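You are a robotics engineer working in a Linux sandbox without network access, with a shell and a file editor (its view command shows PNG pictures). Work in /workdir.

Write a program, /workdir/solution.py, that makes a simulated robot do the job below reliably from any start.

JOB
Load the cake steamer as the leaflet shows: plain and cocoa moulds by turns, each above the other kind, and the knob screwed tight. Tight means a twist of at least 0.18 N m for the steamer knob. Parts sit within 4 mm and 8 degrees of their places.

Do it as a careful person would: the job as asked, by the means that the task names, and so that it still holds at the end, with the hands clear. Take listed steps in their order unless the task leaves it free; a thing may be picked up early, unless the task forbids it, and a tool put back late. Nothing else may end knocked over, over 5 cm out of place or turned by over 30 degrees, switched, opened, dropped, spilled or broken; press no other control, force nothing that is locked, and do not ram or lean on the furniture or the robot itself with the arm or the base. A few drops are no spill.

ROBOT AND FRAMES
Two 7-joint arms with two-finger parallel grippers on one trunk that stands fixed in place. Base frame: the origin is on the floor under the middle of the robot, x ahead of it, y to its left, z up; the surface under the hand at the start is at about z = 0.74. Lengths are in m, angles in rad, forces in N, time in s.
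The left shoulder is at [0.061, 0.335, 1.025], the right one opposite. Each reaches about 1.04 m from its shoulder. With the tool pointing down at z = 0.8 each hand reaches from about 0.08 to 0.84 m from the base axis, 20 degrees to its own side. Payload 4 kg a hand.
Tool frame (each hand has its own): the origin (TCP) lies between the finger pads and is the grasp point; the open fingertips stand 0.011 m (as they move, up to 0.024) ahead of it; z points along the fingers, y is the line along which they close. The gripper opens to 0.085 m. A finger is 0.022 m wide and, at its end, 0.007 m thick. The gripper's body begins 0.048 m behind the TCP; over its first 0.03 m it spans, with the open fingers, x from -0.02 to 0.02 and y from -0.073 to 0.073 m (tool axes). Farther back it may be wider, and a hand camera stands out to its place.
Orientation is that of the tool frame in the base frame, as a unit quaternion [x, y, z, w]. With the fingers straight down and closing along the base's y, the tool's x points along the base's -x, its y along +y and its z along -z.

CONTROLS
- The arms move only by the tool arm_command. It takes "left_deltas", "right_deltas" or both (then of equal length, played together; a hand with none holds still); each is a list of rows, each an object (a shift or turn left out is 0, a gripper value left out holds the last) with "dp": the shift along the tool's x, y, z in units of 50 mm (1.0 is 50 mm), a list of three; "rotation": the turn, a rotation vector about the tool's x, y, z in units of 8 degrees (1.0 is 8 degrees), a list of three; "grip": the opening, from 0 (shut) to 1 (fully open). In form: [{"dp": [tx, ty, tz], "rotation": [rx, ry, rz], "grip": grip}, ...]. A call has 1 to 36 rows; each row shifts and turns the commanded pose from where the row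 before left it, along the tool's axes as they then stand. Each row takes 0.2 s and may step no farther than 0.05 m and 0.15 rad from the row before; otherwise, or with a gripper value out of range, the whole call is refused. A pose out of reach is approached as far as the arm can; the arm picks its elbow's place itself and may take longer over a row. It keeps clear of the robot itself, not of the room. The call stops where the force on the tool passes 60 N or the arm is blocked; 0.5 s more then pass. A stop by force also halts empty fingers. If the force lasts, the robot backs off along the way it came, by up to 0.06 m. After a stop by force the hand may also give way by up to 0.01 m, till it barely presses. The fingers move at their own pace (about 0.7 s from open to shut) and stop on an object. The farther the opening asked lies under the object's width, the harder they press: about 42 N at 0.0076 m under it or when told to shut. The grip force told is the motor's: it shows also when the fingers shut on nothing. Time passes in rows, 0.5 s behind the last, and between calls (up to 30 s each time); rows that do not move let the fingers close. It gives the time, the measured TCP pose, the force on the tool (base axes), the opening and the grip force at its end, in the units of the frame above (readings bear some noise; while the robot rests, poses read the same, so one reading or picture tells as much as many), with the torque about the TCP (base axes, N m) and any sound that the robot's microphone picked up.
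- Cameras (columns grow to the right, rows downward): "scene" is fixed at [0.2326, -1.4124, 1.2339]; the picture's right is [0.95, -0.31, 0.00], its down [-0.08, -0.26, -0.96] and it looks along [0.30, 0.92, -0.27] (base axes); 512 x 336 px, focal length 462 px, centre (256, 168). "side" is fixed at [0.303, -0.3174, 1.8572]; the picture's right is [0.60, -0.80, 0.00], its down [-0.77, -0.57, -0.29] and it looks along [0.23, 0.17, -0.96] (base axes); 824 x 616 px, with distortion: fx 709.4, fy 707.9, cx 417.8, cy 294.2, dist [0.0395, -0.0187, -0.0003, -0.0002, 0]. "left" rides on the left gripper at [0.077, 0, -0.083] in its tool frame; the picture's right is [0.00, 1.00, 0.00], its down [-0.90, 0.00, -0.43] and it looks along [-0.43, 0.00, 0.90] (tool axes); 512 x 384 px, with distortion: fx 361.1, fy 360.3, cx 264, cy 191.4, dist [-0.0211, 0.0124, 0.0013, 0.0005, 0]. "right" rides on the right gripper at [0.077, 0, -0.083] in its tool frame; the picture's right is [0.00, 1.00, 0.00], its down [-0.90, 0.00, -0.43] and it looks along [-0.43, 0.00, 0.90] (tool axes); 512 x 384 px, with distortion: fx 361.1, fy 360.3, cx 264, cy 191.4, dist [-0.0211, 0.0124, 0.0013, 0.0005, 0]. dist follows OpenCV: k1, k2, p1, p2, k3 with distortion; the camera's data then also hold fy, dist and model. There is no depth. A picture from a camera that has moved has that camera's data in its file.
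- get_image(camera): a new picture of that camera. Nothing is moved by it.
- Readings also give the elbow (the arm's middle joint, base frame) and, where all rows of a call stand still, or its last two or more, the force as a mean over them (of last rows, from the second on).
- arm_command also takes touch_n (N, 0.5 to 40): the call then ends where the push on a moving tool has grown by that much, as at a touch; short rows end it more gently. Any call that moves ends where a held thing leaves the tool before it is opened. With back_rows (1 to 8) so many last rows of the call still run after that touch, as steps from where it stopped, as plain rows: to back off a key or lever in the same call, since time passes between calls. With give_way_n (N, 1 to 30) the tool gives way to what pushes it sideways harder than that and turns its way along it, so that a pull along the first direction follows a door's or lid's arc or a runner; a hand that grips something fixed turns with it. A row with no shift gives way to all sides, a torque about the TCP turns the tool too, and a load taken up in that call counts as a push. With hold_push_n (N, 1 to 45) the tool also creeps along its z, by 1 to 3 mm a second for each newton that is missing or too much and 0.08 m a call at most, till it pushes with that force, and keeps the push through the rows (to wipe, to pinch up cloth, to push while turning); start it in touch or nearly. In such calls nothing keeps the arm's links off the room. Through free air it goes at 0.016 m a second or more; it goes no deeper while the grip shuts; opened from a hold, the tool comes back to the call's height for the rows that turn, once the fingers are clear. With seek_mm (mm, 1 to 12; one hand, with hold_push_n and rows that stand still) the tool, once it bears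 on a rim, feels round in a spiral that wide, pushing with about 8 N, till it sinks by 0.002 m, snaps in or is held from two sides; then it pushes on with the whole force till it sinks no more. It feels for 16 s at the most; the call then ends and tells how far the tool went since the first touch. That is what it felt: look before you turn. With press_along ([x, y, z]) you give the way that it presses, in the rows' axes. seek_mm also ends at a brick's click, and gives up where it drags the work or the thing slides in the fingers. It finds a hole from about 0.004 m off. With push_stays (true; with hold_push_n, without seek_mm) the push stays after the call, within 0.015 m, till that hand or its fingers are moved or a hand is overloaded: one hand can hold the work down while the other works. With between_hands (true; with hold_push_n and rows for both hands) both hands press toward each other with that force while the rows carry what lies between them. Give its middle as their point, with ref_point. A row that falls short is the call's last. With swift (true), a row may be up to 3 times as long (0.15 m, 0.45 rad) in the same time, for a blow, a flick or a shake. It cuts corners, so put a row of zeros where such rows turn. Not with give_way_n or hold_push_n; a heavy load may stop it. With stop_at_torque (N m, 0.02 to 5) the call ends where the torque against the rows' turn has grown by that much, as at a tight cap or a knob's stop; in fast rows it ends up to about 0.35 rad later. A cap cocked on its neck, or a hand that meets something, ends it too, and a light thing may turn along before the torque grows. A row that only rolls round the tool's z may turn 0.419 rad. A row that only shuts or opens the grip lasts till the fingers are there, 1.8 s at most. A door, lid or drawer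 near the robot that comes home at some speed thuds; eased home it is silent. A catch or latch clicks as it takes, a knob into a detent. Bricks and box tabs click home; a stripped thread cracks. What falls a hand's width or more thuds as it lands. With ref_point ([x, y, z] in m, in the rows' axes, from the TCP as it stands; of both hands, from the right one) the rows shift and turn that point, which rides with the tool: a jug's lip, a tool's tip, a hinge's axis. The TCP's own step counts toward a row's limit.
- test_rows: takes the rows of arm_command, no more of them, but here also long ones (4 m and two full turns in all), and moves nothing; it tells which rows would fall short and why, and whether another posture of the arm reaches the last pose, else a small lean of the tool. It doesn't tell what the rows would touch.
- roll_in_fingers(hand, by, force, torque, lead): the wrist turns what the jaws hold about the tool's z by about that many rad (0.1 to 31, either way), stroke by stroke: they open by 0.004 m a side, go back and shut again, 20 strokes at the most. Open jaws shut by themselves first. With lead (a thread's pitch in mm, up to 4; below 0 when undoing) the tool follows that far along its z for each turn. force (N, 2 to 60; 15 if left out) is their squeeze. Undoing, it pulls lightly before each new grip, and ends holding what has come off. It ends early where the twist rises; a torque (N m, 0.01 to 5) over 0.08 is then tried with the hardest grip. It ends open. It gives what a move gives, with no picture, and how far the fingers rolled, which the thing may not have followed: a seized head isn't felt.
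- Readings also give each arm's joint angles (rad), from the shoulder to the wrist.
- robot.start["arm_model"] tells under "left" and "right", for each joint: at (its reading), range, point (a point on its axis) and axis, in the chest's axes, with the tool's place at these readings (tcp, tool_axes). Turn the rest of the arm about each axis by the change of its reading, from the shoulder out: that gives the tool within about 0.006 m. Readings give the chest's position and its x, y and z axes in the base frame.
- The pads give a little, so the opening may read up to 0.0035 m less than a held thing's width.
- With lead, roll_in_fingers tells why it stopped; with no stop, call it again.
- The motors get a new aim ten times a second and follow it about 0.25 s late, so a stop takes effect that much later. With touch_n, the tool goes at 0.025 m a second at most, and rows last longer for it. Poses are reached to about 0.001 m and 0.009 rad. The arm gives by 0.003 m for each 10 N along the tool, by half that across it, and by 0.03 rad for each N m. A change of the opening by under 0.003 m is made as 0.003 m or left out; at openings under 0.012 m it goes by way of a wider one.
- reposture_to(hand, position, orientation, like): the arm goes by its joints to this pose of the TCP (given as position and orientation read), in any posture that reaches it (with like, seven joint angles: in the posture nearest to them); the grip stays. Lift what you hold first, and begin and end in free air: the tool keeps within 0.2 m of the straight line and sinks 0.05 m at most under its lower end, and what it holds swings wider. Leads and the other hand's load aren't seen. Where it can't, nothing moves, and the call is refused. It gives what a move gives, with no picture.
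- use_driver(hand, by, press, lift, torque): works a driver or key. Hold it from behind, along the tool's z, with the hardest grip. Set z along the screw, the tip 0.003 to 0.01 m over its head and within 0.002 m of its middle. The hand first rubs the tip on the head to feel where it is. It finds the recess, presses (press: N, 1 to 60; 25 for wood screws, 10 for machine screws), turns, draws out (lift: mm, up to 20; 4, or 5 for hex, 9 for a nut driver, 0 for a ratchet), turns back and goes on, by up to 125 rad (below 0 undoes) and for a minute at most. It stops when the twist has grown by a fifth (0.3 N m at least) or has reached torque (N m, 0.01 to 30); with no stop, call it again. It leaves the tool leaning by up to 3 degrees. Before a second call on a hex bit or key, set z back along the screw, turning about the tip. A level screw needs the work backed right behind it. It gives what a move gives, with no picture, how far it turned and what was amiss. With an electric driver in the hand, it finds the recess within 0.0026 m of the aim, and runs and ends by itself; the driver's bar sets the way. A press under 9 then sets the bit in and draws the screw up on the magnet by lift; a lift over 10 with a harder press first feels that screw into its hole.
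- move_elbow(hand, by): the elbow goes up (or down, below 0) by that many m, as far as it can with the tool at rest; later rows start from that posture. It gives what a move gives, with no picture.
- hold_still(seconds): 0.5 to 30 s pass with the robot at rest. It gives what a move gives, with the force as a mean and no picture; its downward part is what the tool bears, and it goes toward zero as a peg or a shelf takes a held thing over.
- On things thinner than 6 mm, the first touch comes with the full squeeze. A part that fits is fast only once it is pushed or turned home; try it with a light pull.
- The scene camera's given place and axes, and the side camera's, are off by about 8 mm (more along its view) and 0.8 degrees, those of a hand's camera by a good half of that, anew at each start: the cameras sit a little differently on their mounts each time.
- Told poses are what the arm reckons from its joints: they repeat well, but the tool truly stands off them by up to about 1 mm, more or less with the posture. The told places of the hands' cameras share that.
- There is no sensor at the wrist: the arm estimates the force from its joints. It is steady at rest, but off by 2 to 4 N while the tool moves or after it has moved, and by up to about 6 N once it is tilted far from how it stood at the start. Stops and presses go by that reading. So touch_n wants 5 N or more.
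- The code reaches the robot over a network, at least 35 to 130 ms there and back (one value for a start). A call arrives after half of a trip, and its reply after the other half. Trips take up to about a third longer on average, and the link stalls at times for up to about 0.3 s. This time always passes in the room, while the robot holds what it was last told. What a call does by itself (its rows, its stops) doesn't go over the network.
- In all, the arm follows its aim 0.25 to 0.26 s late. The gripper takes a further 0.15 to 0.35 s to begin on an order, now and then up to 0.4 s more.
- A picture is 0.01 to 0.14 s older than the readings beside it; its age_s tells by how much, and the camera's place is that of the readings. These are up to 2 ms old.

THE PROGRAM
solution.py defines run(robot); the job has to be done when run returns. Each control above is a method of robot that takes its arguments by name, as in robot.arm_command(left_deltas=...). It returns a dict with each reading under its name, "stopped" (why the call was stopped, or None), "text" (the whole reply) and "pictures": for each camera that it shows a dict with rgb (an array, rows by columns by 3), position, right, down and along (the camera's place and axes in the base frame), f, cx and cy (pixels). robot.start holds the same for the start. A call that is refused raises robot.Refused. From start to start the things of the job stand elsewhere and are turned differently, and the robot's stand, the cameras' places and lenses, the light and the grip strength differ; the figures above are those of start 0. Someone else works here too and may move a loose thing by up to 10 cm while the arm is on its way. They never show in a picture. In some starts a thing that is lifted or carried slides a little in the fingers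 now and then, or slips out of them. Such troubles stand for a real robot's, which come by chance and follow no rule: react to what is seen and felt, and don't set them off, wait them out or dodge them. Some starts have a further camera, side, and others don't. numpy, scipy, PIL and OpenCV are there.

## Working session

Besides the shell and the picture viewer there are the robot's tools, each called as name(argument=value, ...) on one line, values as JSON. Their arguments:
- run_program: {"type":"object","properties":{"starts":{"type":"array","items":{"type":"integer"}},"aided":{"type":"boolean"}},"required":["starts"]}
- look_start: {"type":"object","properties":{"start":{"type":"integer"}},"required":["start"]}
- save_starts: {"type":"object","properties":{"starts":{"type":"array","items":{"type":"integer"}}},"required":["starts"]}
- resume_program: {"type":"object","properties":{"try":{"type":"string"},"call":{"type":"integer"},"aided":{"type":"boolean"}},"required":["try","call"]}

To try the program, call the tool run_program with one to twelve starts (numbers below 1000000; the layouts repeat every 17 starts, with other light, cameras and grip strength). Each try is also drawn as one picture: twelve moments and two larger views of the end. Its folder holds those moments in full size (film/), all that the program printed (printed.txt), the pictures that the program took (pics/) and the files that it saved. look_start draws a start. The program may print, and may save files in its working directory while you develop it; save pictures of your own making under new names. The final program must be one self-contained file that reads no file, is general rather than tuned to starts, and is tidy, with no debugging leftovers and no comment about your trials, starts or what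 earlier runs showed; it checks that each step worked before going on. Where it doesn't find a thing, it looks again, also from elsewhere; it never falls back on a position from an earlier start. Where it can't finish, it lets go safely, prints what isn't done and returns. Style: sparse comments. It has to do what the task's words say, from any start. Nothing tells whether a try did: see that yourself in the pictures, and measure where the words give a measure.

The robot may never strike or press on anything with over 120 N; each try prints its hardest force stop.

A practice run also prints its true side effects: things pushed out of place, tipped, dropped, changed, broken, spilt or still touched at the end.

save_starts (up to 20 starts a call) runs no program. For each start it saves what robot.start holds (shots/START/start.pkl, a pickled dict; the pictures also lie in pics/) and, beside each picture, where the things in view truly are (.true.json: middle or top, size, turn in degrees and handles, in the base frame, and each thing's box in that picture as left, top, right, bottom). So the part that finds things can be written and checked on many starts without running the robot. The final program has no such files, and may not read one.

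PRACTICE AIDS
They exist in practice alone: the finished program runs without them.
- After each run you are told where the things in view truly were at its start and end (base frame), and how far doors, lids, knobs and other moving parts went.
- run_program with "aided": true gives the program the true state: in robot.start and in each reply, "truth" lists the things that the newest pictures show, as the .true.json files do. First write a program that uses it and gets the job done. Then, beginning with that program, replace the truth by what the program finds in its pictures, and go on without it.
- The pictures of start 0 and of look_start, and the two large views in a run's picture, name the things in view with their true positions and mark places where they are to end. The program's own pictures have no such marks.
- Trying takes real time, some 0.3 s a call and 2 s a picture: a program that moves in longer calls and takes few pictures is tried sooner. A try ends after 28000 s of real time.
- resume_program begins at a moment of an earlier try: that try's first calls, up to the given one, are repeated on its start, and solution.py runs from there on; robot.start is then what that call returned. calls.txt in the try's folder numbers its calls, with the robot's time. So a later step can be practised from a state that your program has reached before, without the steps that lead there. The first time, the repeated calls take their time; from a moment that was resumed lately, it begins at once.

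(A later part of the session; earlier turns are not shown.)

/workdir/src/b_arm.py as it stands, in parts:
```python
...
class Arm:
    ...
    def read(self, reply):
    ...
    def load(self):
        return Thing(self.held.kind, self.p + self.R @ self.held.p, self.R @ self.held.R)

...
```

run_program(starts=[204,205,206,207,208,209,210,211,212,213,214,215])

```text
start 204: the program ran to its end; ended at 1053 s after 556 calls; force stops 0; side effects: none; picture: runs/031_start204/film.png
truly, at the start (base frame, m): steamer stand middle [0.646, -0.144, 0.834], turned 4.0 degrees; steamer tier middle [0.717, 0.155, 0.753], turned -90.0 degrees; drip cover middle [0.71, -0.498, 0.757], turned 79.0 degrees; spacer tube middle [0.61, 0.08, 0.761], turned 85.0 degrees; spacer tube middle [0.659, -0.353, 0.761], turned 180.0 degrees; grip sleeve middle [0.796, -0.01, 0.754], turned 80.0 degrees; plain batter mould middle [0.542, 0.116, 0.76], turned -164.0 degrees; cocoa batter mould middle [0.55, 0.011, 0.76], turned 135.0 degrees; cocoa batter mould middle [0.65, 0.018, 0.76], turned -90.0 degrees; plain batter mould middle [0.539, 0.212, 0.76], turned -11.0 degrees; cocoa batter mould middle [0.58, -0.349, 0.76], turned 161.0 degrees; plain batter mould middle [0.565, -0.535, 0.76], turned -90.0 degrees; plain batter mould middle [0.565, -0.445, 0.76], turned -90.0 degrees; cocoa batter mould middle [0.413, -0.412, 0.756], turned -82.0 degrees; steamer knob middle [0.777, -0.345, 0.753], turned -90.0 degrees; black baking tray middle [0.665, 0.11, 0.746], turned -90.0 degrees
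truly, at the end (base frame, m): steamer stand middle [0.646, -0.144, 0.834], turned -4.0 degrees; steamer tier middle [0.646, -0.144, 0.829], turned -94.0 degrees; drip cover middle [0.646, -0.144, 0.885], turned 78.0 degrees; spacer tube middle [0.646, -0.145, 0.803], turned 77.0 degrees; spacer tube middle [0.645, -0.144, 0.855], turned 172.0 degrees; grip sleeve middle [0.646, -0.144, 0.908], turned 76.0 degrees; plain batter mould middle [0.68, -0.185, 0.822], turned -173.0 degrees; cocoa batter mould middle [0.607, -0.18, 0.822], turned 126.0 degrees; cocoa batter mould middle [0.612, -0.104, 0.771], turned -98.0 degrees; plain batter mould middle [0.686, -0.11, 0.771], turned -19.0 degrees; cocoa batter mould middle [0.682, -0.183, 0.771], turned 152.0 degrees; plain batter mould middle [0.613, -0.104, 0.822], turned -98.0 degrees; plain batter mould middle [0.606, -0.178, 0.771], turned -98.0 degrees; cocoa batter mould middle [0.685, -0.109, 0.822], turned -140.0 degrees; steamer knob middle [0.646, -0.144, 0.927], turned -125.0 degrees; checked tea towel middle [0.657, 0.375, 0.762], its own corners [[0.574, 0.446, 0.745], [0.574, 0.314, 0.745], [0.729, 0.306, 0.78], [0.699, 0.446, 0.746]], 21% lying open
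The steamer is loaded; the knob took a twist of about 0.27 N m.

start 205: the program ran to its end; ended at 993 s after 534 calls; force stops 0; side effects: none; picture: runs/031_start205/film.png
truly, at the start (base frame, m): steamer stand middle [0.685, -0.036, 0.834], turned 85.0 degrees; steamer tier middle [0.767, 0.305, 0.753], turned -90.0 degrees; drip cover middle [0.767, -0.335, 0.757], turned -90.0 degrees; spacer tube middle [0.756, 0.131, 0.761], turned 102.0 degrees; spacer tube middle [0.762, -0.212, 0.761], turned 99.0 degrees; grip sleeve middle [0.827, 0.165, 0.754], turned -90.0 degrees; plain batter mould middle [0.616, 0.281, 0.76], turned -93.0 degrees; cocoa batter mould middle [0.588, 0.174, 0.76], turned -29.0 degrees; cocoa batter mould middle [0.683, 0.176, 0.76], turned 11.0 degrees; plain batter mould middle [0.615, 0.355, 0.76], turned -90.0 degrees; cocoa batter mould middle [0.7, -0.198, 0.76], turned -90.0 degrees; plain batter mould middle [0.615, -0.385, 0.76], turned -90.0 degrees; plain batter mould middle [0.602, -0.312, 0.76], turned -163.0 degrees; cocoa batter mould middle [0.52, -0.174, 0.756], turned -47.0 degrees; steamer knob middle [0.834, -0.076, 0.749], turned -69.0 degrees; black baking tray middle [0.715, 0.26, 0.746], turned -90.0 degrees
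truly, at the end (base frame, m): steamer stand middle [0.686, -0.034, 0.834], turned 80.0 degrees; steamer tier middle [0.686, -0.034, 0.829], turned -99.0 degrees; drip cover middle [0.687, -0.033, 0.885], turned -98.0 degrees; spacer tube middle [0.687, -0.034, 0.855], turned 95.0 degrees; spacer tube middle [0.686, -0.034, 0.803], turned 93.0 degrees; grip sleeve middle [0.687, -0.034, 0.908], turned -98.0 degrees; plain batter mould middle [0.656, 0.008, 0.822], turned -98.0 degrees; cocoa batter mould middle [0.717, -0.077, 0.771], turned -35.0 degrees; cocoa batter mould middle [0.729, -0.002, 0.822], turned 4.0 degrees; plain batter mould middle [0.73, -0.005, 0.771], turned -96.0 degrees; cocoa batter mould middle [0.655, 0.009, 0.771], turned -95.0 degrees; plain batter mould middle [0.718, -0.077, 0.822], turned -86.0 degrees; plain batter mould middle [0.642, -0.064, 0.771], turned -169.0 degrees; cocoa batter mould middle [0.645, -0.065, 0.822], turned -52.0 degrees; steamer knob middle [0.686, -0.034, 0.927], turned 27.0 degrees; checked tea towel middle [0.707, 0.525, 0.762], its own corners [[0.624, 0.596, 0.745], [0.624, 0.464, 0.745], [0.779, 0.456, 0.78], [0.749, 0.596, 0.746]], 21% lying open
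The steamer is loaded; the knob took a twist of about 0.40 N m.

start 206: the program ran to its end; ended at 954 s after 531 calls; force stops 0; side effects: none; picture: runs/031_start206/film.png
truly, at the start (base frame, m): steamer stand middle [0.622, -0.062, 0.834], turned 81.0 degrees; steamer tier middle [0.656, 0.275, 0.753], turned -91.0 degrees; drip cover middle [0.667, -0.385, 0.757], turned -90.0 degrees; spacer tube middle [0.669, 0.123, 0.761], turned 114.0 degrees; spacer tube middle [0.673, -0.218, 0.761], turned 160.0 degrees; grip sleeve middle [0.73, 0.139, 0.754], turned -96.0 degrees; plain batter mould middle [0.503, 0.239, 0.76], turned -91.0 degrees; cocoa batter mould middle [0.501, 0.149, 0.76], turned -91.0 degrees; cocoa batter mould middle [0.586, 0.14, 0.76], turned -91.0 degrees; plain batter mould middle [0.495, 0.313, 0.76], turned 162.0 degrees; cocoa batter mould middle [0.609, -0.227, 0.76], turned -122.0 degrees; plain batter mould middle [0.515, -0.435, 0.76], turned -90.0 degrees; plain batter mould middle [0.534, -0.326, 0.76], turned -85.0 degrees; cocoa batter mould middle [0.379, -0.242, 0.756], turned -1.0 degrees; steamer knob middle [0.727, -0.245, 0.753], turned -90.0 degrees; black baking tray middle [0.603, 0.231, 0.746], turned -91.0 degrees
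truly, at the end (base frame, m): steamer stand middle [0.622, -0.063, 0.834], turned 75.0 degrees; steamer tier middle [0.622, -0.063, 0.829], turned 166.0 degrees; drip cover middle [0.622, -0.064, 0.885], turned -99.0 degrees; spacer tube middle [0.622, -0.064, 0.855], turned 107.0 degrees; spacer tube middle [0.622, -0.064, 0.803], turned 153.0 degrees; grip sleeve middle [0.623, -0.063, 0.908], turned -101.0 degrees; plain batter mould middle [0.667, -0.036, 0.771], turned -97.0 degrees; cocoa batter mould middle [0.577, -0.091, 0.822], turned -99.0 degrees; cocoa batter mould middle [0.595, -0.017, 0.771], turned -118.0 degrees; plain batter mould middle [0.595, -0.018, 0.822], turned 157.0 degrees; cocoa batter mould middle [0.647, -0.109, 0.771], turned -128.0 degrees; plain batter mould middle [0.577, -0.09, 0.771], turned -95.0 degrees; plain batter mould middle [0.65, -0.109, 0.822], turned -82.0 degrees; cocoa batter mould middle [0.667, -0.036, 0.822], turned -97.0 degrees; steamer knob middle [0.622, -0.063, 0.927], turned -126.0 degrees; checked tea towel middle [0.607, 0.474, 0.762], its own corners [[0.524, 0.546, 0.745], [0.524, 0.413, 0.745], [0.68, 0.406, 0.78], [0.65, 0.546, 0.746]], 21% lying open
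The steamer is loaded; the knob took a twist of about 0.42 N m.

start 207: the program ran to its end; ended at 960 s after 490 calls; force stops 0; side effects: none; picture: runs/031_start207/film.png
truly, at the start (base frame, m): steamer stand middle [0.651, -0.076, 0.834], turned 81.0 degrees; steamer tier middle [0.667, 0.255, 0.753], turned -90.0 degrees; drip cover middle [0.667, -0.385, 0.757], turned -90.0 degrees; spacer tube middle [0.665, 0.104, 0.761], turned -57.0 degrees; spacer tube middle [0.67, -0.245, 0.761], turned -90.0 degrees; grip sleeve middle [0.727, 0.1, 0.754], turned -179.0 degrees; plain batter mould middle [0.515, 0.215, 0.76], turned -90.0 degrees; cocoa batter mould middle [0.5, 0.095, 0.76], turned -170.0 degrees; cocoa batter mould middle [0.597, 0.092, 0.76], turned -113.0 degrees; plain batter mould middle [0.515, 0.305, 0.76], turned -90.0 degrees; cocoa batter mould middle [0.6, -0.248, 0.76], turned -90.0 degrees; plain batter mould middle [0.515, -0.435, 0.76], turned -90.0 degrees; plain batter mould middle [0.528, -0.347, 0.76], turned -36.0 degrees; cocoa batter mould middle [0.408, -0.229, 0.756], turned 110.0 degrees; steamer knob middle [0.739, -0.231, 0.753], turned 147.0 degrees; brown baking tray middle [0.615, -0.34, 0.746], turned -90.0 degrees
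truly, at the end (base frame, m): steamer stand middle [0.654, -0.078, 0.834], turned 80.0 degrees; steamer tier middle [0.654, -0.078, 0.829], turned -100.0 degrees; drip cover middle [0.654, -0.077, 0.885], turned -84.0 degrees; spacer tube middle [0.654, -0.078, 0.855], turned -59.0 degrees; spacer tube middle [0.655, -0.078, 0.803], turned -90.0 degrees; grip sleeve middle [0.654, -0.078, 0.908], turned 172.0 degrees; plain batter mould middle [0.696, -0.048, 0.771], turned -90.0 degrees; cocoa batter mould middle [0.612, -0.109, 0.822], turned -170.0 degrees; cocoa batter mould middle [0.624, -0.035, 0.771], turned -113.0 degrees; plain batter mould middle [0.625, -0.035, 0.822], turned -91.0 degrees; cocoa batter mould middle [0.685, -0.12, 0.771], turned -90.0 degrees; plain batter mould middle [0.611, -0.108, 0.771], turned -90.0 degrees; plain batter mould middle [0.685, -0.122, 0.822], turned -27.0 degrees; cocoa batter mould middle [0.698, -0.048, 0.822], turned 29.0 degrees; steamer knob middle [0.654, -0.078, 0.927], turned 116.0 degrees; checked tea towel middle [0.607, 0.475, 0.762], its own corners [[0.524, 0.546, 0.745], [0.524, 0.414, 0.745], [0.679, 0.406, 0.78], [0.649, 0.546, 0.746]], 21% lying open
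The steamer is loaded; the knob took a twist of about 0.55 N m.

start 208: the program ran to its end; ended at 1076 s after 571 calls; force stops 0; side effects: none; picture: runs/031_start208/film.png
truly, at the start (base frame, m): steamer stand middle [0.669, -0.061, 0.834], turned 88.0 degrees; steamer tier middle [0.767, 0.255, 0.753], turned -90.0 degrees; drip cover middle [0.767, -0.385, 0.757], turned -90.0 degrees; spacer tube middle [0.77, 0.115, 0.761], turned -90.0 degrees; spacer tube middle [0.77, -0.245, 0.761], turned -90.0 degrees; grip sleeve middle [0.827, 0.115, 0.754], turned -90.0 degrees; plain batter mould middle [0.593, 0.249, 0.76], turned 91.0 degrees; cocoa batter mould middle [0.625, 0.113, 0.76], turned -71.0 degrees; cocoa batter mould middle [0.7, 0.118, 0.76], turned -90.0 degrees; plain batter mould middle [0.601, 0.331, 0.76], turned -5.0 degrees; cocoa batter mould middle [0.7, -0.248, 0.76], turned -90.0 degrees; plain batter mould middle [0.615, -0.435, 0.76], turned -90.0 degrees; plain batter mould middle [0.615, -0.345, 0.76], turned -90.0 degrees; cocoa batter mould middle [0.464, -0.249, 0.756], turned 55.0 degrees; steamer knob middle [0.837, -0.223, 0.753], turned 156.0 degrees; brown baking tray middle [0.715, -0.34, 0.746], turned -90.0 degrees
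truly, at the end (base frame, m): steamer stand middle [0.668, -0.064, 0.834], turned 88.0 degrees; steamer tier middle [0.668, -0.064, 0.829], turned -92.0 degrees; drip cover middle [0.668, -0.064, 0.885], turned -91.0 degrees; spacer tube middle [0.668, -0.064, 0.855], turned -90.0 degrees; spacer tube middle [0.668, -0.063, 0.803], turned -90.0 degrees; grip sleeve middle [0.668, -0.064, 0.908], turned -91.0 degrees; plain batter mould middle [0.632, -0.025, 0.822], turned 92.0 degrees; cocoa batter mould middle [0.63, -0.1, 0.822], turned -71.0 degrees; cocoa batter mould middle [0.706, -0.029, 0.822], turned -90.0 degrees; plain batter mould middle [0.706, -0.028, 0.771], turned -6.0 degrees; cocoa batter mould middle [0.633, -0.026, 0.771], turned -90.0 degrees; plain batter mould middle [0.629, -0.098, 0.771], turned -90.0 degrees; plain batter mould middle [0.705, -0.103, 0.822], turned -70.0 degrees; cocoa batter mould middle [0.703, -0.101, 0.771], turned 54.0 degrees; steamer knob middle [0.668, -0.064, 0.927], turned 123.0 degrees; checked tea towel middle [0.707, 0.474, 0.762], its own corners [[0.624, 0.546, 0.745], [0.624, 0.413, 0.745], [0.78, 0.406, 0.78], [0.75, 0.546, 0.746]], 21% lying open
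The steamer is loaded; the knob took a twist of about 0.37 N m.

start 209: the program ran to its end; ended at 1012 s after 538 calls; force stops 0; side effects: none; picture: runs/031_start209/film.png
truly, at the start (base frame, m): steamer stand middle [0.65, -0.001, 0.834], turned -89.0 degrees; steamer tier middle [0.717, 0.305, 0.753], turned -90.0 degrees; drip cover middle [0.717, -0.335, 0.757], turned -90.0 degrees; spacer tube middle [0.728, 0.166, 0.761], turned 83.0 degrees; spacer tube middle [0.72, -0.195, 0.761], turned -90.0 degrees; grip sleeve middle [0.775, 0.134, 0.754], turned -116.0 degrees; plain batter mould middle [0.565, 0.265, 0.76], turned -90.0 degrees; cocoa batter mould middle [0.557, 0.14, 0.76], turned -97.0 degrees; cocoa batter mould middle [0.65, 0.168, 0.76], turned -90.0 degrees; plain batter mould middle [0.56, 0.371, 0.76], turned -59.0 degrees; cocoa batter mould middle [0.65, -0.198, 0.76], turned -90.0 degrees; plain batter mould middle [0.56, -0.41, 0.76], turned -58.0 degrees; plain batter mould middle [0.543, -0.328, 0.76], turned 0.0 degrees; cocoa batter mould middle [0.565, -0.205, 0.76], turned -90.0 degrees; steamer knob middle [0.791, -0.067, 0.749], turned 140.0 degrees; black baking tray middle [0.665, 0.26, 0.746], turned -90.0 degrees
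truly, at the end (base frame, m): steamer stand middle [0.651, -0.001, 0.834], turned -94.0 degrees; steamer tier middle [0.651, -0.001, 0.829], turned -94.0 degrees; drip cover middle [0.651, 0.0, 0.885], turned -101.0 degrees; spacer tube middle [0.651, -0.001, 0.855], turned 74.0 degrees; spacer tube middle [0.65, -0.001, 0.803], turned -96.0 degrees; grip sleeve middle [0.651, 0.0, 0.908], turned -122.0 degrees; plain batter mould middle [0.691, 0.033, 0.771], turned -95.0 degrees; cocoa batter mould middle [0.613, -0.036, 0.822], turned -102.0 degrees; cocoa batter mould middle [0.689, 0.034, 0.822], turned -98.0 degrees; plain batter mould middle [0.616, 0.039, 0.822], turned -64.0 degrees; cocoa batter mould middle [0.616, 0.04, 0.771], turned -95.0 degrees; plain batter mould middle [0.611, -0.036, 0.771], turned -62.0 degrees; plain batter mould middle [0.687, -0.041, 0.822], turned 4.0 degrees; cocoa batter mould middle [0.686, -0.041, 0.771], turned -94.0 degrees; steamer knob middle [0.651, -0.001, 0.927], turned 109.0 degrees; checked tea towel middle [0.657, 0.524, 0.762], its own corners [[0.574, 0.596, 0.745], [0.574, 0.463, 0.745], [0.73, 0.456, 0.78], [0.7, 0.596, 0.746]], 21% lying open
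The steamer is loaded; the knob took a twist of about 0.21 N m.

start 210: the program ran to its end; ended at 940 s after 513 calls; force stops 0; side effects: none; picture: runs/031_start210/film.png
truly, at the start (base frame, m): steamer stand middle [0.603, -0.083, 0.834], turned 91.0 degrees; steamer tier middle [0.712, 0.269, 0.753], turned -90.0 degrees; drip cover middle [0.709, -0.396, 0.757], turned -90.0 degrees; spacer tube middle [0.704, 0.105, 0.761], turned -173.0 degrees; spacer tube middle [0.712, -0.256, 0.761], turned -90.0 degrees; grip sleeve middle [0.789, -0.083, 0.75], turned 8.0 degrees; plain batter mould middle [0.56, 0.229, 0.76], turned -90.0 degrees; cocoa batter mould middle [0.56, 0.139, 0.76], turned -90.0 degrees; cocoa batter mould middle [0.636, 0.108, 0.76], turned -62.0 degrees; plain batter mould middle [0.56, 0.319, 0.76], turned -90.0 degrees; cocoa batter mould middle [0.642, -0.259, 0.76], turned -90.0 degrees; plain batter mould middle [0.531, -0.446, 0.76], turned -14.0 degrees; plain batter mould middle [0.567, -0.366, 0.76], turned 4.0 degrees; cocoa batter mould middle [0.485, -0.298, 0.756], turned -65.0 degrees; steamer knob middle [0.777, -0.252, 0.753], turned 55.0 degrees; brown baking tray middle [0.657, -0.351, 0.746], turned -90.0 degrees
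truly, at the end (base frame, m): steamer stand middle [0.603, -0.083, 0.834], turned 85.0 degrees; steamer tier middle [0.604, -0.083, 0.829], turned -95.0 degrees; drip cover middle [0.604, -0.083, 0.885], turned -99.0 degrees; spacer tube middle [0.603, -0.083, 0.803], turned -179.0 degrees; spacer tube middle [0.603, -0.083, 0.855], turned -87.0 degrees; grip sleeve middle [0.603, -0.083, 0.908], turned -2.0 degrees; plain batter mould middle [0.642, -0.049, 0.771], turned -96.0 degrees; cocoa batter mould middle [0.643, -0.049, 0.822], turned -95.0 degrees; cocoa batter mould middle [0.57, -0.044, 0.771], turned -67.0 degrees; plain batter mould middle [0.569, -0.043, 0.822], turned -95.0 degrees; cocoa batter mould middle [0.637, -0.124, 0.771], turned -96.0 degrees; plain batter mould middle [0.563, -0.117, 0.771], turned -19.0 degrees; plain batter mould middle [0.638, -0.122, 0.822], turned -1.0 degrees; cocoa batter mould middle [0.564, -0.117, 0.822], turned -71.0 degrees; steamer knob middle [0.603, -0.083, 0.927], turned 32.0 degrees; checked tea towel middle [0.657, 0.475, 0.762], its own corners [[0.574, 0.546, 0.745], [0.574, 0.414, 0.745], [0.729, 0.406, 0.78], [0.699, 0.546, 0.746]], 21% lying open
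The steamer is loaded; the knob took a twist of about 0.22 N m.

start 211: the program ran to its end; ended at 939 s after 485 calls; force stops 0; side effects: none; picture: runs/031_start211/film.png
truly, at the start (base frame, m): steamer stand middle [0.542, -0.058, 0.834], turned 81.0 degrees; steamer tier middle [0.667, 0.255, 0.753], turned -90.0 degrees; drip cover middle [0.667, -0.385, 0.757], turned -90.0 degrees; spacer tube middle [0.67, 0.115, 0.761], turned -90.0 degrees; spacer tube middle [0.689, -0.263, 0.761], turned 138.0 degrees; grip sleeve middle [0.727, 0.115, 0.754], turned -90.0 degrees; plain batter mould middle [0.515, 0.215, 0.76], turned -90.0 degrees; cocoa batter mould middle [0.525, 0.112, 0.76], turned 21.0 degrees; cocoa batter mould middle [0.615, 0.111, 0.76], turned -163.0 degrees; plain batter mould middle [0.497, 0.32, 0.76], turned 78.0 degrees; cocoa batter mould middle [0.6, -0.248, 0.76], turned -90.0 degrees; plain batter mould middle [0.489, -0.461, 0.76], turned 148.0 degrees; plain batter mould middle [0.515, -0.345, 0.76], turned -90.0 degrees; cocoa batter mould middle [0.359, -0.259, 0.756], turned -87.0 degrees; steamer knob middle [0.727, -0.213, 0.753], turned -26.0 degrees; black baking tray middle [0.615, 0.21, 0.746], turned -90.0 degrees
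truly, at the end (base frame, m): steamer stand middle [0.542, -0.057, 0.834], turned 75.0 degrees; steamer tier middle [0.542, -0.057, 0.829], turned -106.0 degrees; drip cover middle [0.542, -0.057, 0.885], turned -97.0 degrees; spacer tube middle [0.542, -0.057, 0.855], turned -97.0 degrees; spacer tube middle [0.542, -0.057, 0.803], turned 133.0 degrees; grip sleeve middle [0.542, -0.058, 0.908], turned -98.0 degrees; plain batter mould middle [0.588, -0.031, 0.771], turned -95.0 degrees; cocoa batter mould middle [0.569, -0.102, 0.771], turned 15.0 degrees; cocoa batter mould middle [0.516, -0.011, 0.771], turned -168.0 degrees; plain batter mould middle [0.517, -0.011, 0.822], turned 72.0 degrees; cocoa batter mould middle [0.497, -0.083, 0.822], turned -96.0 degrees; plain batter mould middle [0.496, -0.083, 0.771], turned 142.0 degrees; plain batter mould middle [0.569, -0.103, 0.822], turned -86.0 degrees; cocoa batter mould middle [0.588, -0.033, 0.822], turned -113.0 degrees; steamer knob middle [0.542, -0.057, 0.927], turned -59.0 degrees; checked tea towel middle [0.607, 0.474, 0.762], its own corners [[0.524, 0.546, 0.745], [0.524, 0.413, 0.745], [0.68, 0.406, 0.78], [0.65, 0.546, 0.746]], 21% lying open
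The steamer is loaded; the knob took a twist of about 0.35 N m.

start 212: the program ran to its end; ended at 883 s after 480 calls; force stops 0; side effects: none; picture: runs/031_start212/film.png
truly, at the start (base frame, m): steamer stand middle [0.627, 0.032, 0.834], turned -73.0 degrees; steamer tier middle [0.767, 0.355, 0.753], turned -90.0 degrees; drip cover middle [0.767, -0.285, 0.757], turned -90.0 degrees; spacer tube middle [0.77, 0.215, 0.761], turned -90.0 degrees; spacer tube middle [0.781, -0.131, 0.761], turned -69.0 degrees; grip sleeve middle [0.842, 0.237, 0.754], turned -121.0 degrees; plain batter mould middle [0.593, 0.322, 0.76], turned 108.0 degrees; cocoa batter mould middle [0.615, 0.225, 0.76], turned -90.0 degrees; cocoa batter mould middle [0.7, 0.218, 0.76], turned -90.0 degrees; plain batter mould middle [0.615, 0.405, 0.76], turned -90.0 degrees; cocoa batter mould middle [0.716, -0.149, 0.76], turned 73.0 degrees; plain batter mould middle [0.592, -0.36, 0.76], turned 5.0 degrees; plain batter mould middle [0.615, -0.245, 0.76], turned -90.0 degrees; cocoa batter mould middle [0.499, -0.131, 0.756], turned 52.0 degrees; steamer knob middle [0.827, -0.145, 0.753], turned -90.0 degrees; black baking tray middle [0.715, 0.31, 0.746], turned -90.0 degrees
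truly, at the end (base frame, m): steamer stand middle [0.628, 0.032, 0.834], turned -73.0 degrees; steamer tier middle [0.628, 0.031, 0.829], turned 17.0 degrees; drip cover middle [0.628, 0.032, 0.885], turned -91.0 degrees; spacer tube middle [0.628, 0.031, 0.855], turned -92.0 degrees; spacer tube middle [0.627, 0.031, 0.803], turned -70.0 degrees; grip sleeve middle [0.628, 0.031, 0.908], turned -122.0 degrees; plain batter mould middle [0.583, 0.056, 0.822], turned 107.0 degrees; cocoa batter mould middle [0.653, 0.077, 0.822], turned -90.0 degrees; cocoa batter mould middle [0.604, -0.014, 0.822], turned -90.0 degrees; plain batter mould middle [0.653, 0.076, 0.771], turned -90.0 degrees; cocoa batter mould middle [0.583, 0.057, 0.771], turned 73.0 degrees; plain batter mould middle [0.604, -0.015, 0.771], turned -90.0 degrees; cocoa batter mould middle [0.674, 0.008, 0.771], turned 41.0 degrees; steamer knob middle [0.628, 0.032, 0.927], turned -121.0 degrees; checked tea towel middle [0.707, 0.574, 0.762], its own corners [[0.624, 0.646, 0.745], [0.624, 0.513, 0.745], [0.78, 0.506, 0.78], [0.75, 0.646, 0.746]], 21% lying open; small blue tray middle [0.705, 0.575, 0.76], turned -90.0 degrees
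The steamer is loaded; the knob took a twist of about 0.38 N m.

start 213: the program ran to its end; ended at 917 s after 489 calls; force stops 0; side effects: none; picture: runs/031_start213/film.png
truly, at the start (base frame, m): steamer stand middle [0.652, -0.051, 0.834], turned -84.0 degrees; steamer tier middle [0.717, 0.255, 0.753], turned -90.0 degrees; drip cover middle [0.717, -0.385, 0.757], turned -90.0 degrees; spacer tube middle [0.701, 0.088, 0.761], turned -145.0 degrees; spacer tube middle [0.708, -0.233, 0.761], turned 53.0 degrees; grip sleeve middle [0.793, 0.042, 0.75], turned -176.0 degrees; plain batter mould middle [0.557, 0.23, 0.76], turned 29.0 degrees; cocoa batter mould middle [0.544, 0.113, 0.76], turned -43.0 degrees; cocoa batter mould middle [0.65, 0.118, 0.76], turned -90.0 degrees; plain batter mould middle [0.571, 0.322, 0.76], turned -139.0 degrees; cocoa batter mould middle [0.65, -0.248, 0.76], turned -90.0 degrees; plain batter mould middle [0.565, -0.435, 0.76], turned -90.0 degrees; plain batter mould middle [0.565, -0.345, 0.76], turned -90.0 degrees; cocoa batter mould middle [0.434, -0.228, 0.756], turned 53.0 degrees; steamer knob middle [0.777, -0.245, 0.753], turned -90.0 degrees; brown baking tray middle [0.665, -0.34, 0.746], turned -90.0 degrees
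truly, at the end (base frame, m): steamer stand middle [0.648, -0.049, 0.834], turned -85.0 degrees; steamer tier middle [0.649, -0.049, 0.829], turned -85.0 degrees; drip cover middle [0.647, -0.049, 0.885], turned -91.0 degrees; spacer tube middle [0.649, -0.049, 0.803], turned -167.0 degrees; spacer tube middle [0.649, -0.049, 0.855], turned 52.0 degrees; grip sleeve middle [0.647, -0.049, 0.908], turned -175.0 degrees; plain batter mould middle [0.609, -0.015, 0.822], turned 29.0 degrees; cocoa batter mould middle [0.61, -0.015, 0.771], turned -46.0 degrees; cocoa batter mould middle [0.682, -0.007, 0.822], turned -92.0 degrees; plain batter mould middle [0.683, -0.008, 0.771], turned -140.0 degrees; cocoa batter mould middle [0.616, -0.089, 0.822], turned -81.0 degrees; plain batter mould middle [0.616, -0.089, 0.771], turned -92.0 degrees; plain batter mould middle [0.69, -0.082, 0.822], turned -71.0 degrees; cocoa batter mould middle [0.687, -0.082, 0.771], turned 50.0 degrees; steamer knob middle [0.648, -0.049, 0.927], turned -109.0 degrees; checked tea towel middle [0.657, 0.474, 0.762], its own corners [[0.574, 0.546, 0.745], [0.574, 0.413, 0.745], [0.73, 0.406, 0.78], [0.7, 0.546, 0.746]], 21% lying open
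The steamer is loaded; the knob took a twist of about 0.46 N m.

start 214: the program ran to its end; ended at 913 s after 495 calls; force stops 0; side effects: none; picture: runs/031_start214/film.png
truly, at the start (base frame, m): steamer stand middle [0.601, -0.125, 0.834], turned -94.0 degrees; steamer tier middle [0.667, 0.205, 0.753], turned -90.0 degrees; drip cover middle [0.657, -0.44, 0.757], turned -87.0 degrees; spacer tube middle [0.678, 0.089, 0.761], turned 7.0 degrees; spacer tube middle [0.689, -0.297, 0.761], turned -77.0 degrees; grip sleeve middle [0.737, 0.002, 0.75], turned -107.0 degrees; plain batter mould middle [0.515, 0.165, 0.76], turned -90.0 degrees; cocoa batter mould middle [0.515, 0.075, 0.76], turned -90.0 degrees; cocoa batter mould middle [0.611, 0.05, 0.76], turned 44.0 degrees; plain batter mould middle [0.525, 0.242, 0.76], turned -31.0 degrees; cocoa batter mould middle [0.582, -0.307, 0.76], turned -87.0 degrees; plain batter mould middle [0.483, -0.506, 0.76], turned 173.0 degrees; plain batter mould middle [0.486, -0.395, 0.76], turned -173.0 degrees; cocoa batter mould middle [0.498, -0.319, 0.76], turned -87.0 degrees; steamer knob middle [0.737, -0.186, 0.749], turned 73.0 degrees; black baking tray middle [0.615, 0.16, 0.746], turned -90.0 degrees
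truly, at the end (base frame, m): steamer stand middle [0.603, -0.125, 0.834], turned -100.0 degrees; steamer tier middle [0.603, -0.126, 0.829], turned -101.0 degrees; drip cover middle [0.603, -0.125, 0.885], turned -92.0 degrees; spacer tube middle [0.603, -0.126, 0.803], turned 0.0 degrees; spacer tube middle [0.603, -0.125, 0.855], turned -84.0 degrees; grip sleeve middle [0.603, -0.125, 0.908], turned -124.0 degrees; plain batter mould middle [0.646, -0.094, 0.771], turned -96.0 degrees; cocoa batter mould middle [0.633, -0.168, 0.771], turned -96.0 degrees; cocoa batter mould middle [0.573, -0.082, 0.771], turned 39.0 degrees; plain batter mould middle [0.574, -0.083, 0.822], turned -37.0 degrees; cocoa batter mould middle [0.646, -0.096, 0.822], turned -92.0 degrees; plain batter mould middle [0.633, -0.169, 0.822], turned -173.0 degrees; plain batter mould middle [0.559, -0.156, 0.771], turned -178.0 degrees; cocoa batter mould middle [0.56, -0.155, 0.822], turned -92.0 degrees; steamer knob middle [0.603, -0.125, 0.927], turned 41.0 degrees; checked tea towel middle [0.607, 0.425, 0.762], its own corners [[0.524, 0.496, 0.745], [0.524, 0.364, 0.745], [0.679, 0.356, 0.78], [0.649, 0.496, 0.746]], 21% lying open
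The steamer is loaded; the knob took a twist of about 0.15 N m.

start 215: the program ran to its end; ended at 918 s after 479 calls; force stops 0; side effects: none; picture: runs/031_start215/film.png
truly, at the start (base frame, m): steamer stand middle [0.617, -0.09, 0.834], turned -90.0 degrees; steamer tier middle [0.669, 0.286, 0.753], turned 175.0 degrees; drip cover middle [0.667, -0.385, 0.757], turned -90.0 degrees; spacer tube middle [0.663, 0.134, 0.761], turned -90.0 degrees; spacer tube middle [0.685, -0.218, 0.761], turned 156.0 degrees; grip sleeve middle [0.739, -0.017, 0.75], turned -88.0 degrees; plain batter mould middle [0.508, 0.234, 0.76], turned -90.0 degrees; cocoa batter mould middle [0.488, 0.151, 0.76], turned 103.0 degrees; cocoa batter mould middle [0.593, 0.137, 0.76], turned -90.0 degrees; plain batter mould middle [0.508, 0.324, 0.76], turned -90.0 degrees; cocoa batter mould middle [0.6, -0.248, 0.76], turned -90.0 degrees; plain batter mould middle [0.515, -0.435, 0.76], turned -90.0 degrees; plain batter mould middle [0.515, -0.345, 0.76], turned -90.0 degrees; cocoa batter mould middle [0.515, -0.255, 0.76], turned -90.0 degrees; steamer knob middle [0.727, -0.245, 0.753], turned -90.0 degrees; brown baking tray middle [0.615, -0.34, 0.746], turned -90.0 degrees
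truly, at the end (base frame, m): steamer stand middle [0.619, -0.093, 0.834], turned -90.0 degrees; steamer tier middle [0.619, -0.093, 0.829], turned 92.0 degrees; drip cover middle [0.619, -0.093, 0.885], turned -91.0 degrees; spacer tube middle [0.619, -0.093, 0.855], turned -93.0 degrees; spacer tube middle [0.619, -0.093, 0.803], turned 155.0 degrees; grip sleeve middle [0.619, -0.093, 0.908], turned -92.0 degrees; plain batter mould middle [0.581, -0.058, 0.822], turned -89.0 degrees; cocoa batter mould middle [0.654, -0.055, 0.822], turned 73.0 degrees; cocoa batter mould middle [0.583, -0.056, 0.771], turned -101.0 degrees; plain batter mould middle [0.656, -0.054, 0.771], turned -90.0 degrees; cocoa batter mould middle [0.584, -0.131, 0.822], turned -91.0 degrees; plain batter mould middle [0.582, -0.13, 0.771], turned -90.0 degrees; plain batter mould middle [0.656, -0.129, 0.822], turned -70.0 degrees; cocoa batter mould middle [0.655, -0.128, 0.771], turned -90.0 degrees; steamer knob middle [0.619, -0.093, 0.927], turned -118.0 degrees; checked tea towel middle [0.607, 0.475, 0.762], its own corners [[0.524, 0.546, 0.745], [0.524, 0.414, 0.745], [0.679, 0.406, 0.78], [0.649, 0.546, 0.746]], 21% lying open
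The steamer is loaded; the knob took a twist of about 0.42 N m.
```

```bash
cd /workdir; cat > t54.py <<'E'
import glob,pickle,re,numpy as np,sys
def yaws(r):
    d={t['name']:t for t in r['truth']}
    k,s=d.get('steamer knob'),d.get('steamer stand')
    return k and s and (k['yaw'],s['yaw'],k['centre'][2])
for d in sorted(sum((glob.glob(f'runs/{r}_start*') for r in sys.argv[1:]),[])):
    L=open(d+'/dev.txt').read().split('\n')
    th=[l for l in L if 'thread True' in l]
    if not th: continue
    n=int(re.search(r'x(\d+)\]',th[-1])[1]);F=sorted(glob.glob(d+'/x*.pkl'))
    a=next(filter(None,(yaws(pickle.load(open(F[k],'rb'))) for k in (n-1,n-2))));b=next(filter(None,(yaws(pickle.load(open(f,'rb'))) for f in F[::-1])))
    over=((a[0]-a[1])-(b[0]-b[1])+180)%360-180
    t=[re.search(r'turned ([\d.]+) yaw ([-\d.]+).*?\], (?:np.float64\()?([-\d.e]+)\)+\] \[',l) for l in L if ' turned ' in l];t=[m for m in t if m and float(m[1])>5.7]
    tq=np.array([float(m[3]) for m in t])
    print(d[5:],'over',over,'stand',(a[1]-b[1]+180)%360-180,'read %.2f'%(tq[-2:].mean()-np.median(tq)),'peak %.2f'%(tq.max()-np.median(tq)),np.round(tq[-7:]-np.median(tq),2))
E
python3 t54.py 025 026 028 030
```

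```text
/workdir/t54.py:15: RuntimeWarning: Mean of empty slice.
  print(d[5:],'over',over,'stand',(a[1]-b[1]+180)%360-180,'read %.2f'%(tq[-2:].mean()-np.median(tq)),'peak %.2f'%(tq.max()-np.median(tq)),np.round(tq[-7:]-np.median(tq),2))
numpy/_core/_methods.py:144: RuntimeWarning: invalid value encountered in scalar divide
  ret = ret.dtype.type(ret / rcount)
numpy/_core/fromnumeric.py:3860: RuntimeWarning: Mean of empty slice.
  return _methods._mean(a, axis=axis, dtype=dtype,
Traceback (most recent call last):
  File "/workdir/t54.py", line 15, in <module>
    print(d[5:],'over',over,'stand',(a[1]-b[1]+180)%360-180,'read %.2f'%(tq[-2:].mean()-np.median(tq)),'peak %.2f'%(tq.max()-np.median(tq)),np.round(tq[-7:]-np.median(tq),2))
                                                                                                                    ~~~~~~^^
ValueError: zero-size array to reduction operation maximum which has no identity
```

View /workdir/runs/031_start212/film.png

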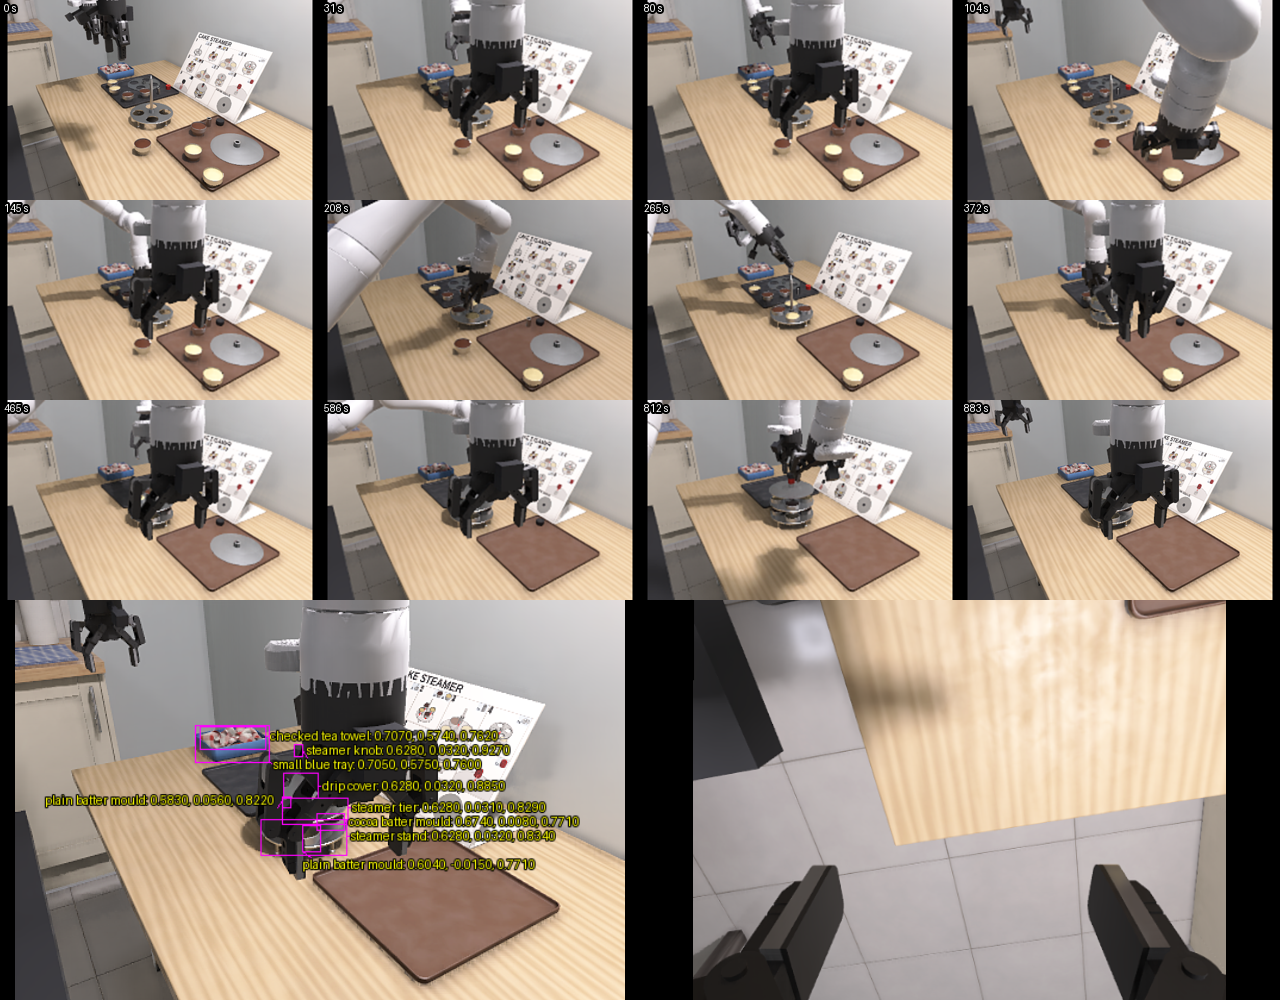

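```bash
cd /workdir && ls runs/031_start212/pics | wc -l; ls runs/031_start212/pics | tail -8; grep " turned " runs/025_start1/dev.txt 2>/dev/null | tail -2 | cut -c1-250; ls runs | grep -E "^02[568]" | tr '\n' ' '; grep " turned " runs/028_start109/dev.txt | tail -2 | cut -c1-250
```

```text
258
518_right.json
518_right.png
520_right.json
520_right.png
522_right.json
522_right.png
528_left.json
528_left.png
[542 t963 x155]   turned 6.07 yaw -7.0 stand err [ 0.   1.2 -0.1] tilt 0.0/0 yaw -2.0 (np.float64(0.9529), [-0.0, -0.0, 4.0], np.float64(0.38)) [(85.0, [0.684, -0.038, 0.834]), (15.0, [0.684, -0.038, 0.927])]
[544 t964 x156]   turned 6.09 yaw -6.6 stand err [ 0.2  1.5 -0.1] tilt 0.0/0 yaw -1.6 (np.float64(0.9528), [-1.0, -1.0, 2.0], np.float64(0.3)) [(85.0, [0.684, -0.038, 0.834]), (8.0, [0.684, -0.038, 0.927])]
025_start0 025_start1 025_start10 025_start11 025_start12 025_start13 025_start14 025_start15 025_start16 025_start6 025_start8 025_start9 026_start101 026_start102 026_start103 026_start104 026_start105 026_start106 026_start107 026_start108 026_start109 026_start110 026_start111 026_start16 028_start102 028_start112 028_start113 028_start114 028_start115 028_start116 028_start117 028_start118 028_start119 028_start120 028_start121 028_start122 grep: runs/028_start109/dev.txt: No such file or directory
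```

```bash
cd /workdir && python3 - <<'E'
s=open('t54.py').read()
s=s.replace(r"""r'turned ([\d.]+) yaw ([-\d.]+).*?\], (?:np.float64\()?([-\d.e]+)\)+\] \['""",r"""r'turned ([\d.]+) yaw ([-\d.]+).*?\], np.float64\(([-\d.e]+)\)\) \['""")
open('t54.py','w').write(s)
import glob,cv2,numpy as np
F=sorted(glob.glob('runs/031_start212/pics/*.png'))
print([f.split('/')[-1] for f in F[60:]])
ims=[cv2.imread(F[k]) for k in (76,78,79,80,-3,-2)]
cv2.imwrite('o.png',np.vstack([np.hstack(ims[:3]),np.hstack(ims[3:])]))
E
python3 t54.py 025 026 028 030
```

```text
['215_right.png', '227_left.png', '231_left.png', '238_left.png', '239_left.png', '242_left.png', '249_left.png', '252_left.png', '260_left.png', '261_left.png', '264_left.png', '270_left.png', '274_right.png', '282_right.png', '283_right.png', '286_right.png', '292_right.png', '297_left.png', '304_left.png', '305_left.png', '308_left.png', '315_left.png', '318_left.png', '321_left.png', '328_left.png', '330_right.png', '341_right.png', '346_right.png', '349_right.png', '356_right.png', '358_left.png', '369_right.png', '373_left.png', '376_left.png', '384_left.png', '386_right.png', '397_left.png', '401_right.png', '404_right.png', '411_right.png', '414_left.png', '429_right.png', '432_left.png', '442_right.png', '449_right.png', '455_right.png', '462_right.png', '468_right.png', '474_right.png', '481_right.png', '483_right.png', '485_right.png', '487_right.png', '489_right.png', '491_right.png', '493_right.png', '499_right.png', '501_right.png', '503_right.png', '505_right.png', '508_right.png', '510_right.png', '512_right.png', '514_right.png', '516_right.png', '518_right.png', '520_right.png', '522_right.png', '528_left.png']
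025_start0 over 29.0 stand 2.0 read 0.43 peak 0.44 [-0.1   0.    0.11  0.19  0.16  0.43  0.44]
025_start1 over 29.0 stand 0.0 read 0.31 peak 0.35 [0.1  0.07 0.02 0.33 0.32 0.35 0.27]
025_start10 over 14.0 stand 0.0 read 0.28 peak 0.29 [ 0.01 -0.1  -0.01  0.26  0.28  0.28  0.29]
025_start11 over 22.0 stand 0.0 read 0.35 peak 0.46 [-0.06  0.06  0.03  0.26  0.16  0.25  0.46]
025_start12 over 26.0 stand 0.0 read 0.41 peak 0.47 [-0.01  0.13  0.21  0.17  0.24  0.36  0.47]
025_start13 over 29.0 stand 6.0 read 0.22 peak 0.29 [ 0.1   0.28  0.27 -0.03 -0.01  0.29  0.15]
025_start14 over 27.0 stand 10.0 read 0.29 peak 0.33 [0.18 0.05 0.01 0.24 0.28 0.26 0.33]
025_start15 over 31.0 stand 8.0 read 0.32 peak 0.34 [0.04 0.12 0.23 0.14 0.25 0.29 0.34]
025_start6 over 30.0 stand 0.0 read 0.36 peak 0.39 [-0.15 -0.02  0.19  0.03  0.34  0.33  0.39]
025_start8 over 33.0 stand 0.0 read 0.34 peak 0.40 [ 0.   -0.01  0.03  0.17  0.24  0.29  0.4 ]
025_start9 over 30.0 stand 7.0 read 0.48 peak 0.52 [-0.02  0.15  0.08  0.24  0.31  0.43  0.52]
026_start101 over 27.0 stand -1.0 read 0.42 peak 0.49 [0.04 0.08 0.18 0.21 0.28 0.35 0.49]
026_start103 over 21.0 stand 6.0 read 0.36 peak 0.39 [0.16 0.23 0.24 0.09 0.22 0.33 0.39]
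026_start104 over 26.0 stand 7.0 read 0.16 peak 0.31 [-0.03  0.18  0.11  0.11  0.03  0.18  0.14]
026_start105 over 32.0 stand 6.0 read 0.36 peak 0.40 [0.04 0.12 0.06 0.38 0.28 0.33 0.4 ]
026_start106 over 24.0 stand 0.0 read 0.39 peak 0.53 [-0.09 -0.05  0.03  0.14  0.17  0.25  0.53]
026_start107 over 30.0 stand 1.0 read 0.43 peak 0.50 [ 0.01 -0.03 -0.03  0.04  0.22  0.37  0.5 ]
026_start108 over 33.0 stand 2.0 read 0.32 peak 0.35 [-0.04  0.03  0.06  0.11  0.35  0.3   0.34]
026_start109 over 23.0 stand 1.0 read 0.34 peak 0.38 [-0.08  0.    0.23  0.2   0.24  0.3   0.38]
026_start110 over 32.0 stand 1.0 read 0.41 peak 0.43 [-0.02  0.03  0.14  0.22  0.24  0.4   0.43]
026_start111 over 26.0 stand 1.0 read 0.35 peak 0.38 [-0.06  0.02  0.02  0.2   0.3   0.34  0.38]
026_start16 over 23.0 stand 0.0 read 0.36 peak 0.41 [ 0.05 -0.02  0.12  0.18  0.19  0.31  0.41]
028_start102 over 26.0 stand 4.0 read 0.28 peak 0.34 [-0.05  0.    0.12  0.31  0.28  0.34  0.21]
028_start112 over 26.0 stand 0.0 read 0.38 peak 0.38 [ 0.11  0.09 -0.08  0.16  0.28  0.37  0.38]
028_start113 over 32.0 stand 0.0 read 0.39 peak 0.57 [0.04 0.08 0.05 0.2  0.26 0.2  0.57]
028_start114 over 26.0 stand 1.0 read 0.31 peak 0.42 [0.07 0.11 0.15 0.29 0.37 0.21 0.42]
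028_start115 over 31.0 stand 0.0 read 0.45 peak 0.49 [0.02 0.04 0.11 0.26 0.2  0.4  0.5 ]
028_start116 over 31.0 stand 8.0 read 0.33 peak 0.35 [ 0.13  0.24  0.07 -0.02  0.36  0.34  0.31]
028_start118 over 31.0 stand 0.0 read 0.41 peak 0.51 [-0.1  -0.12  0.18  0.12  0.3   0.32  0.51]
028_start119 over 28.0 stand 5.0 read 0.25 peak 0.30 [0.16 0.16 0.23 0.14 0.28 0.2  0.3 ]
028_start120 over 26.0 stand 0.0 read 0.36 peak 0.40 [0.03 0.15 0.   0.21 0.3  0.33 0.4 ]
028_start121 over 30.0 stand 0.0 read 0.43 peak 0.49 [0.13 0.12 0.1  0.19 0.4  0.36 0.5 ]
028_start122 over 25.0 stand 0.0 read 0.34 peak 0.42 [0.05 0.09 0.08 0.21 0.23 0.27 0.42]
030_start138 over 25.0 stand 0.0 read 0.34 peak 0.37 [0.   0.22 0.25 0.24 0.17 0.31 0.37]
```

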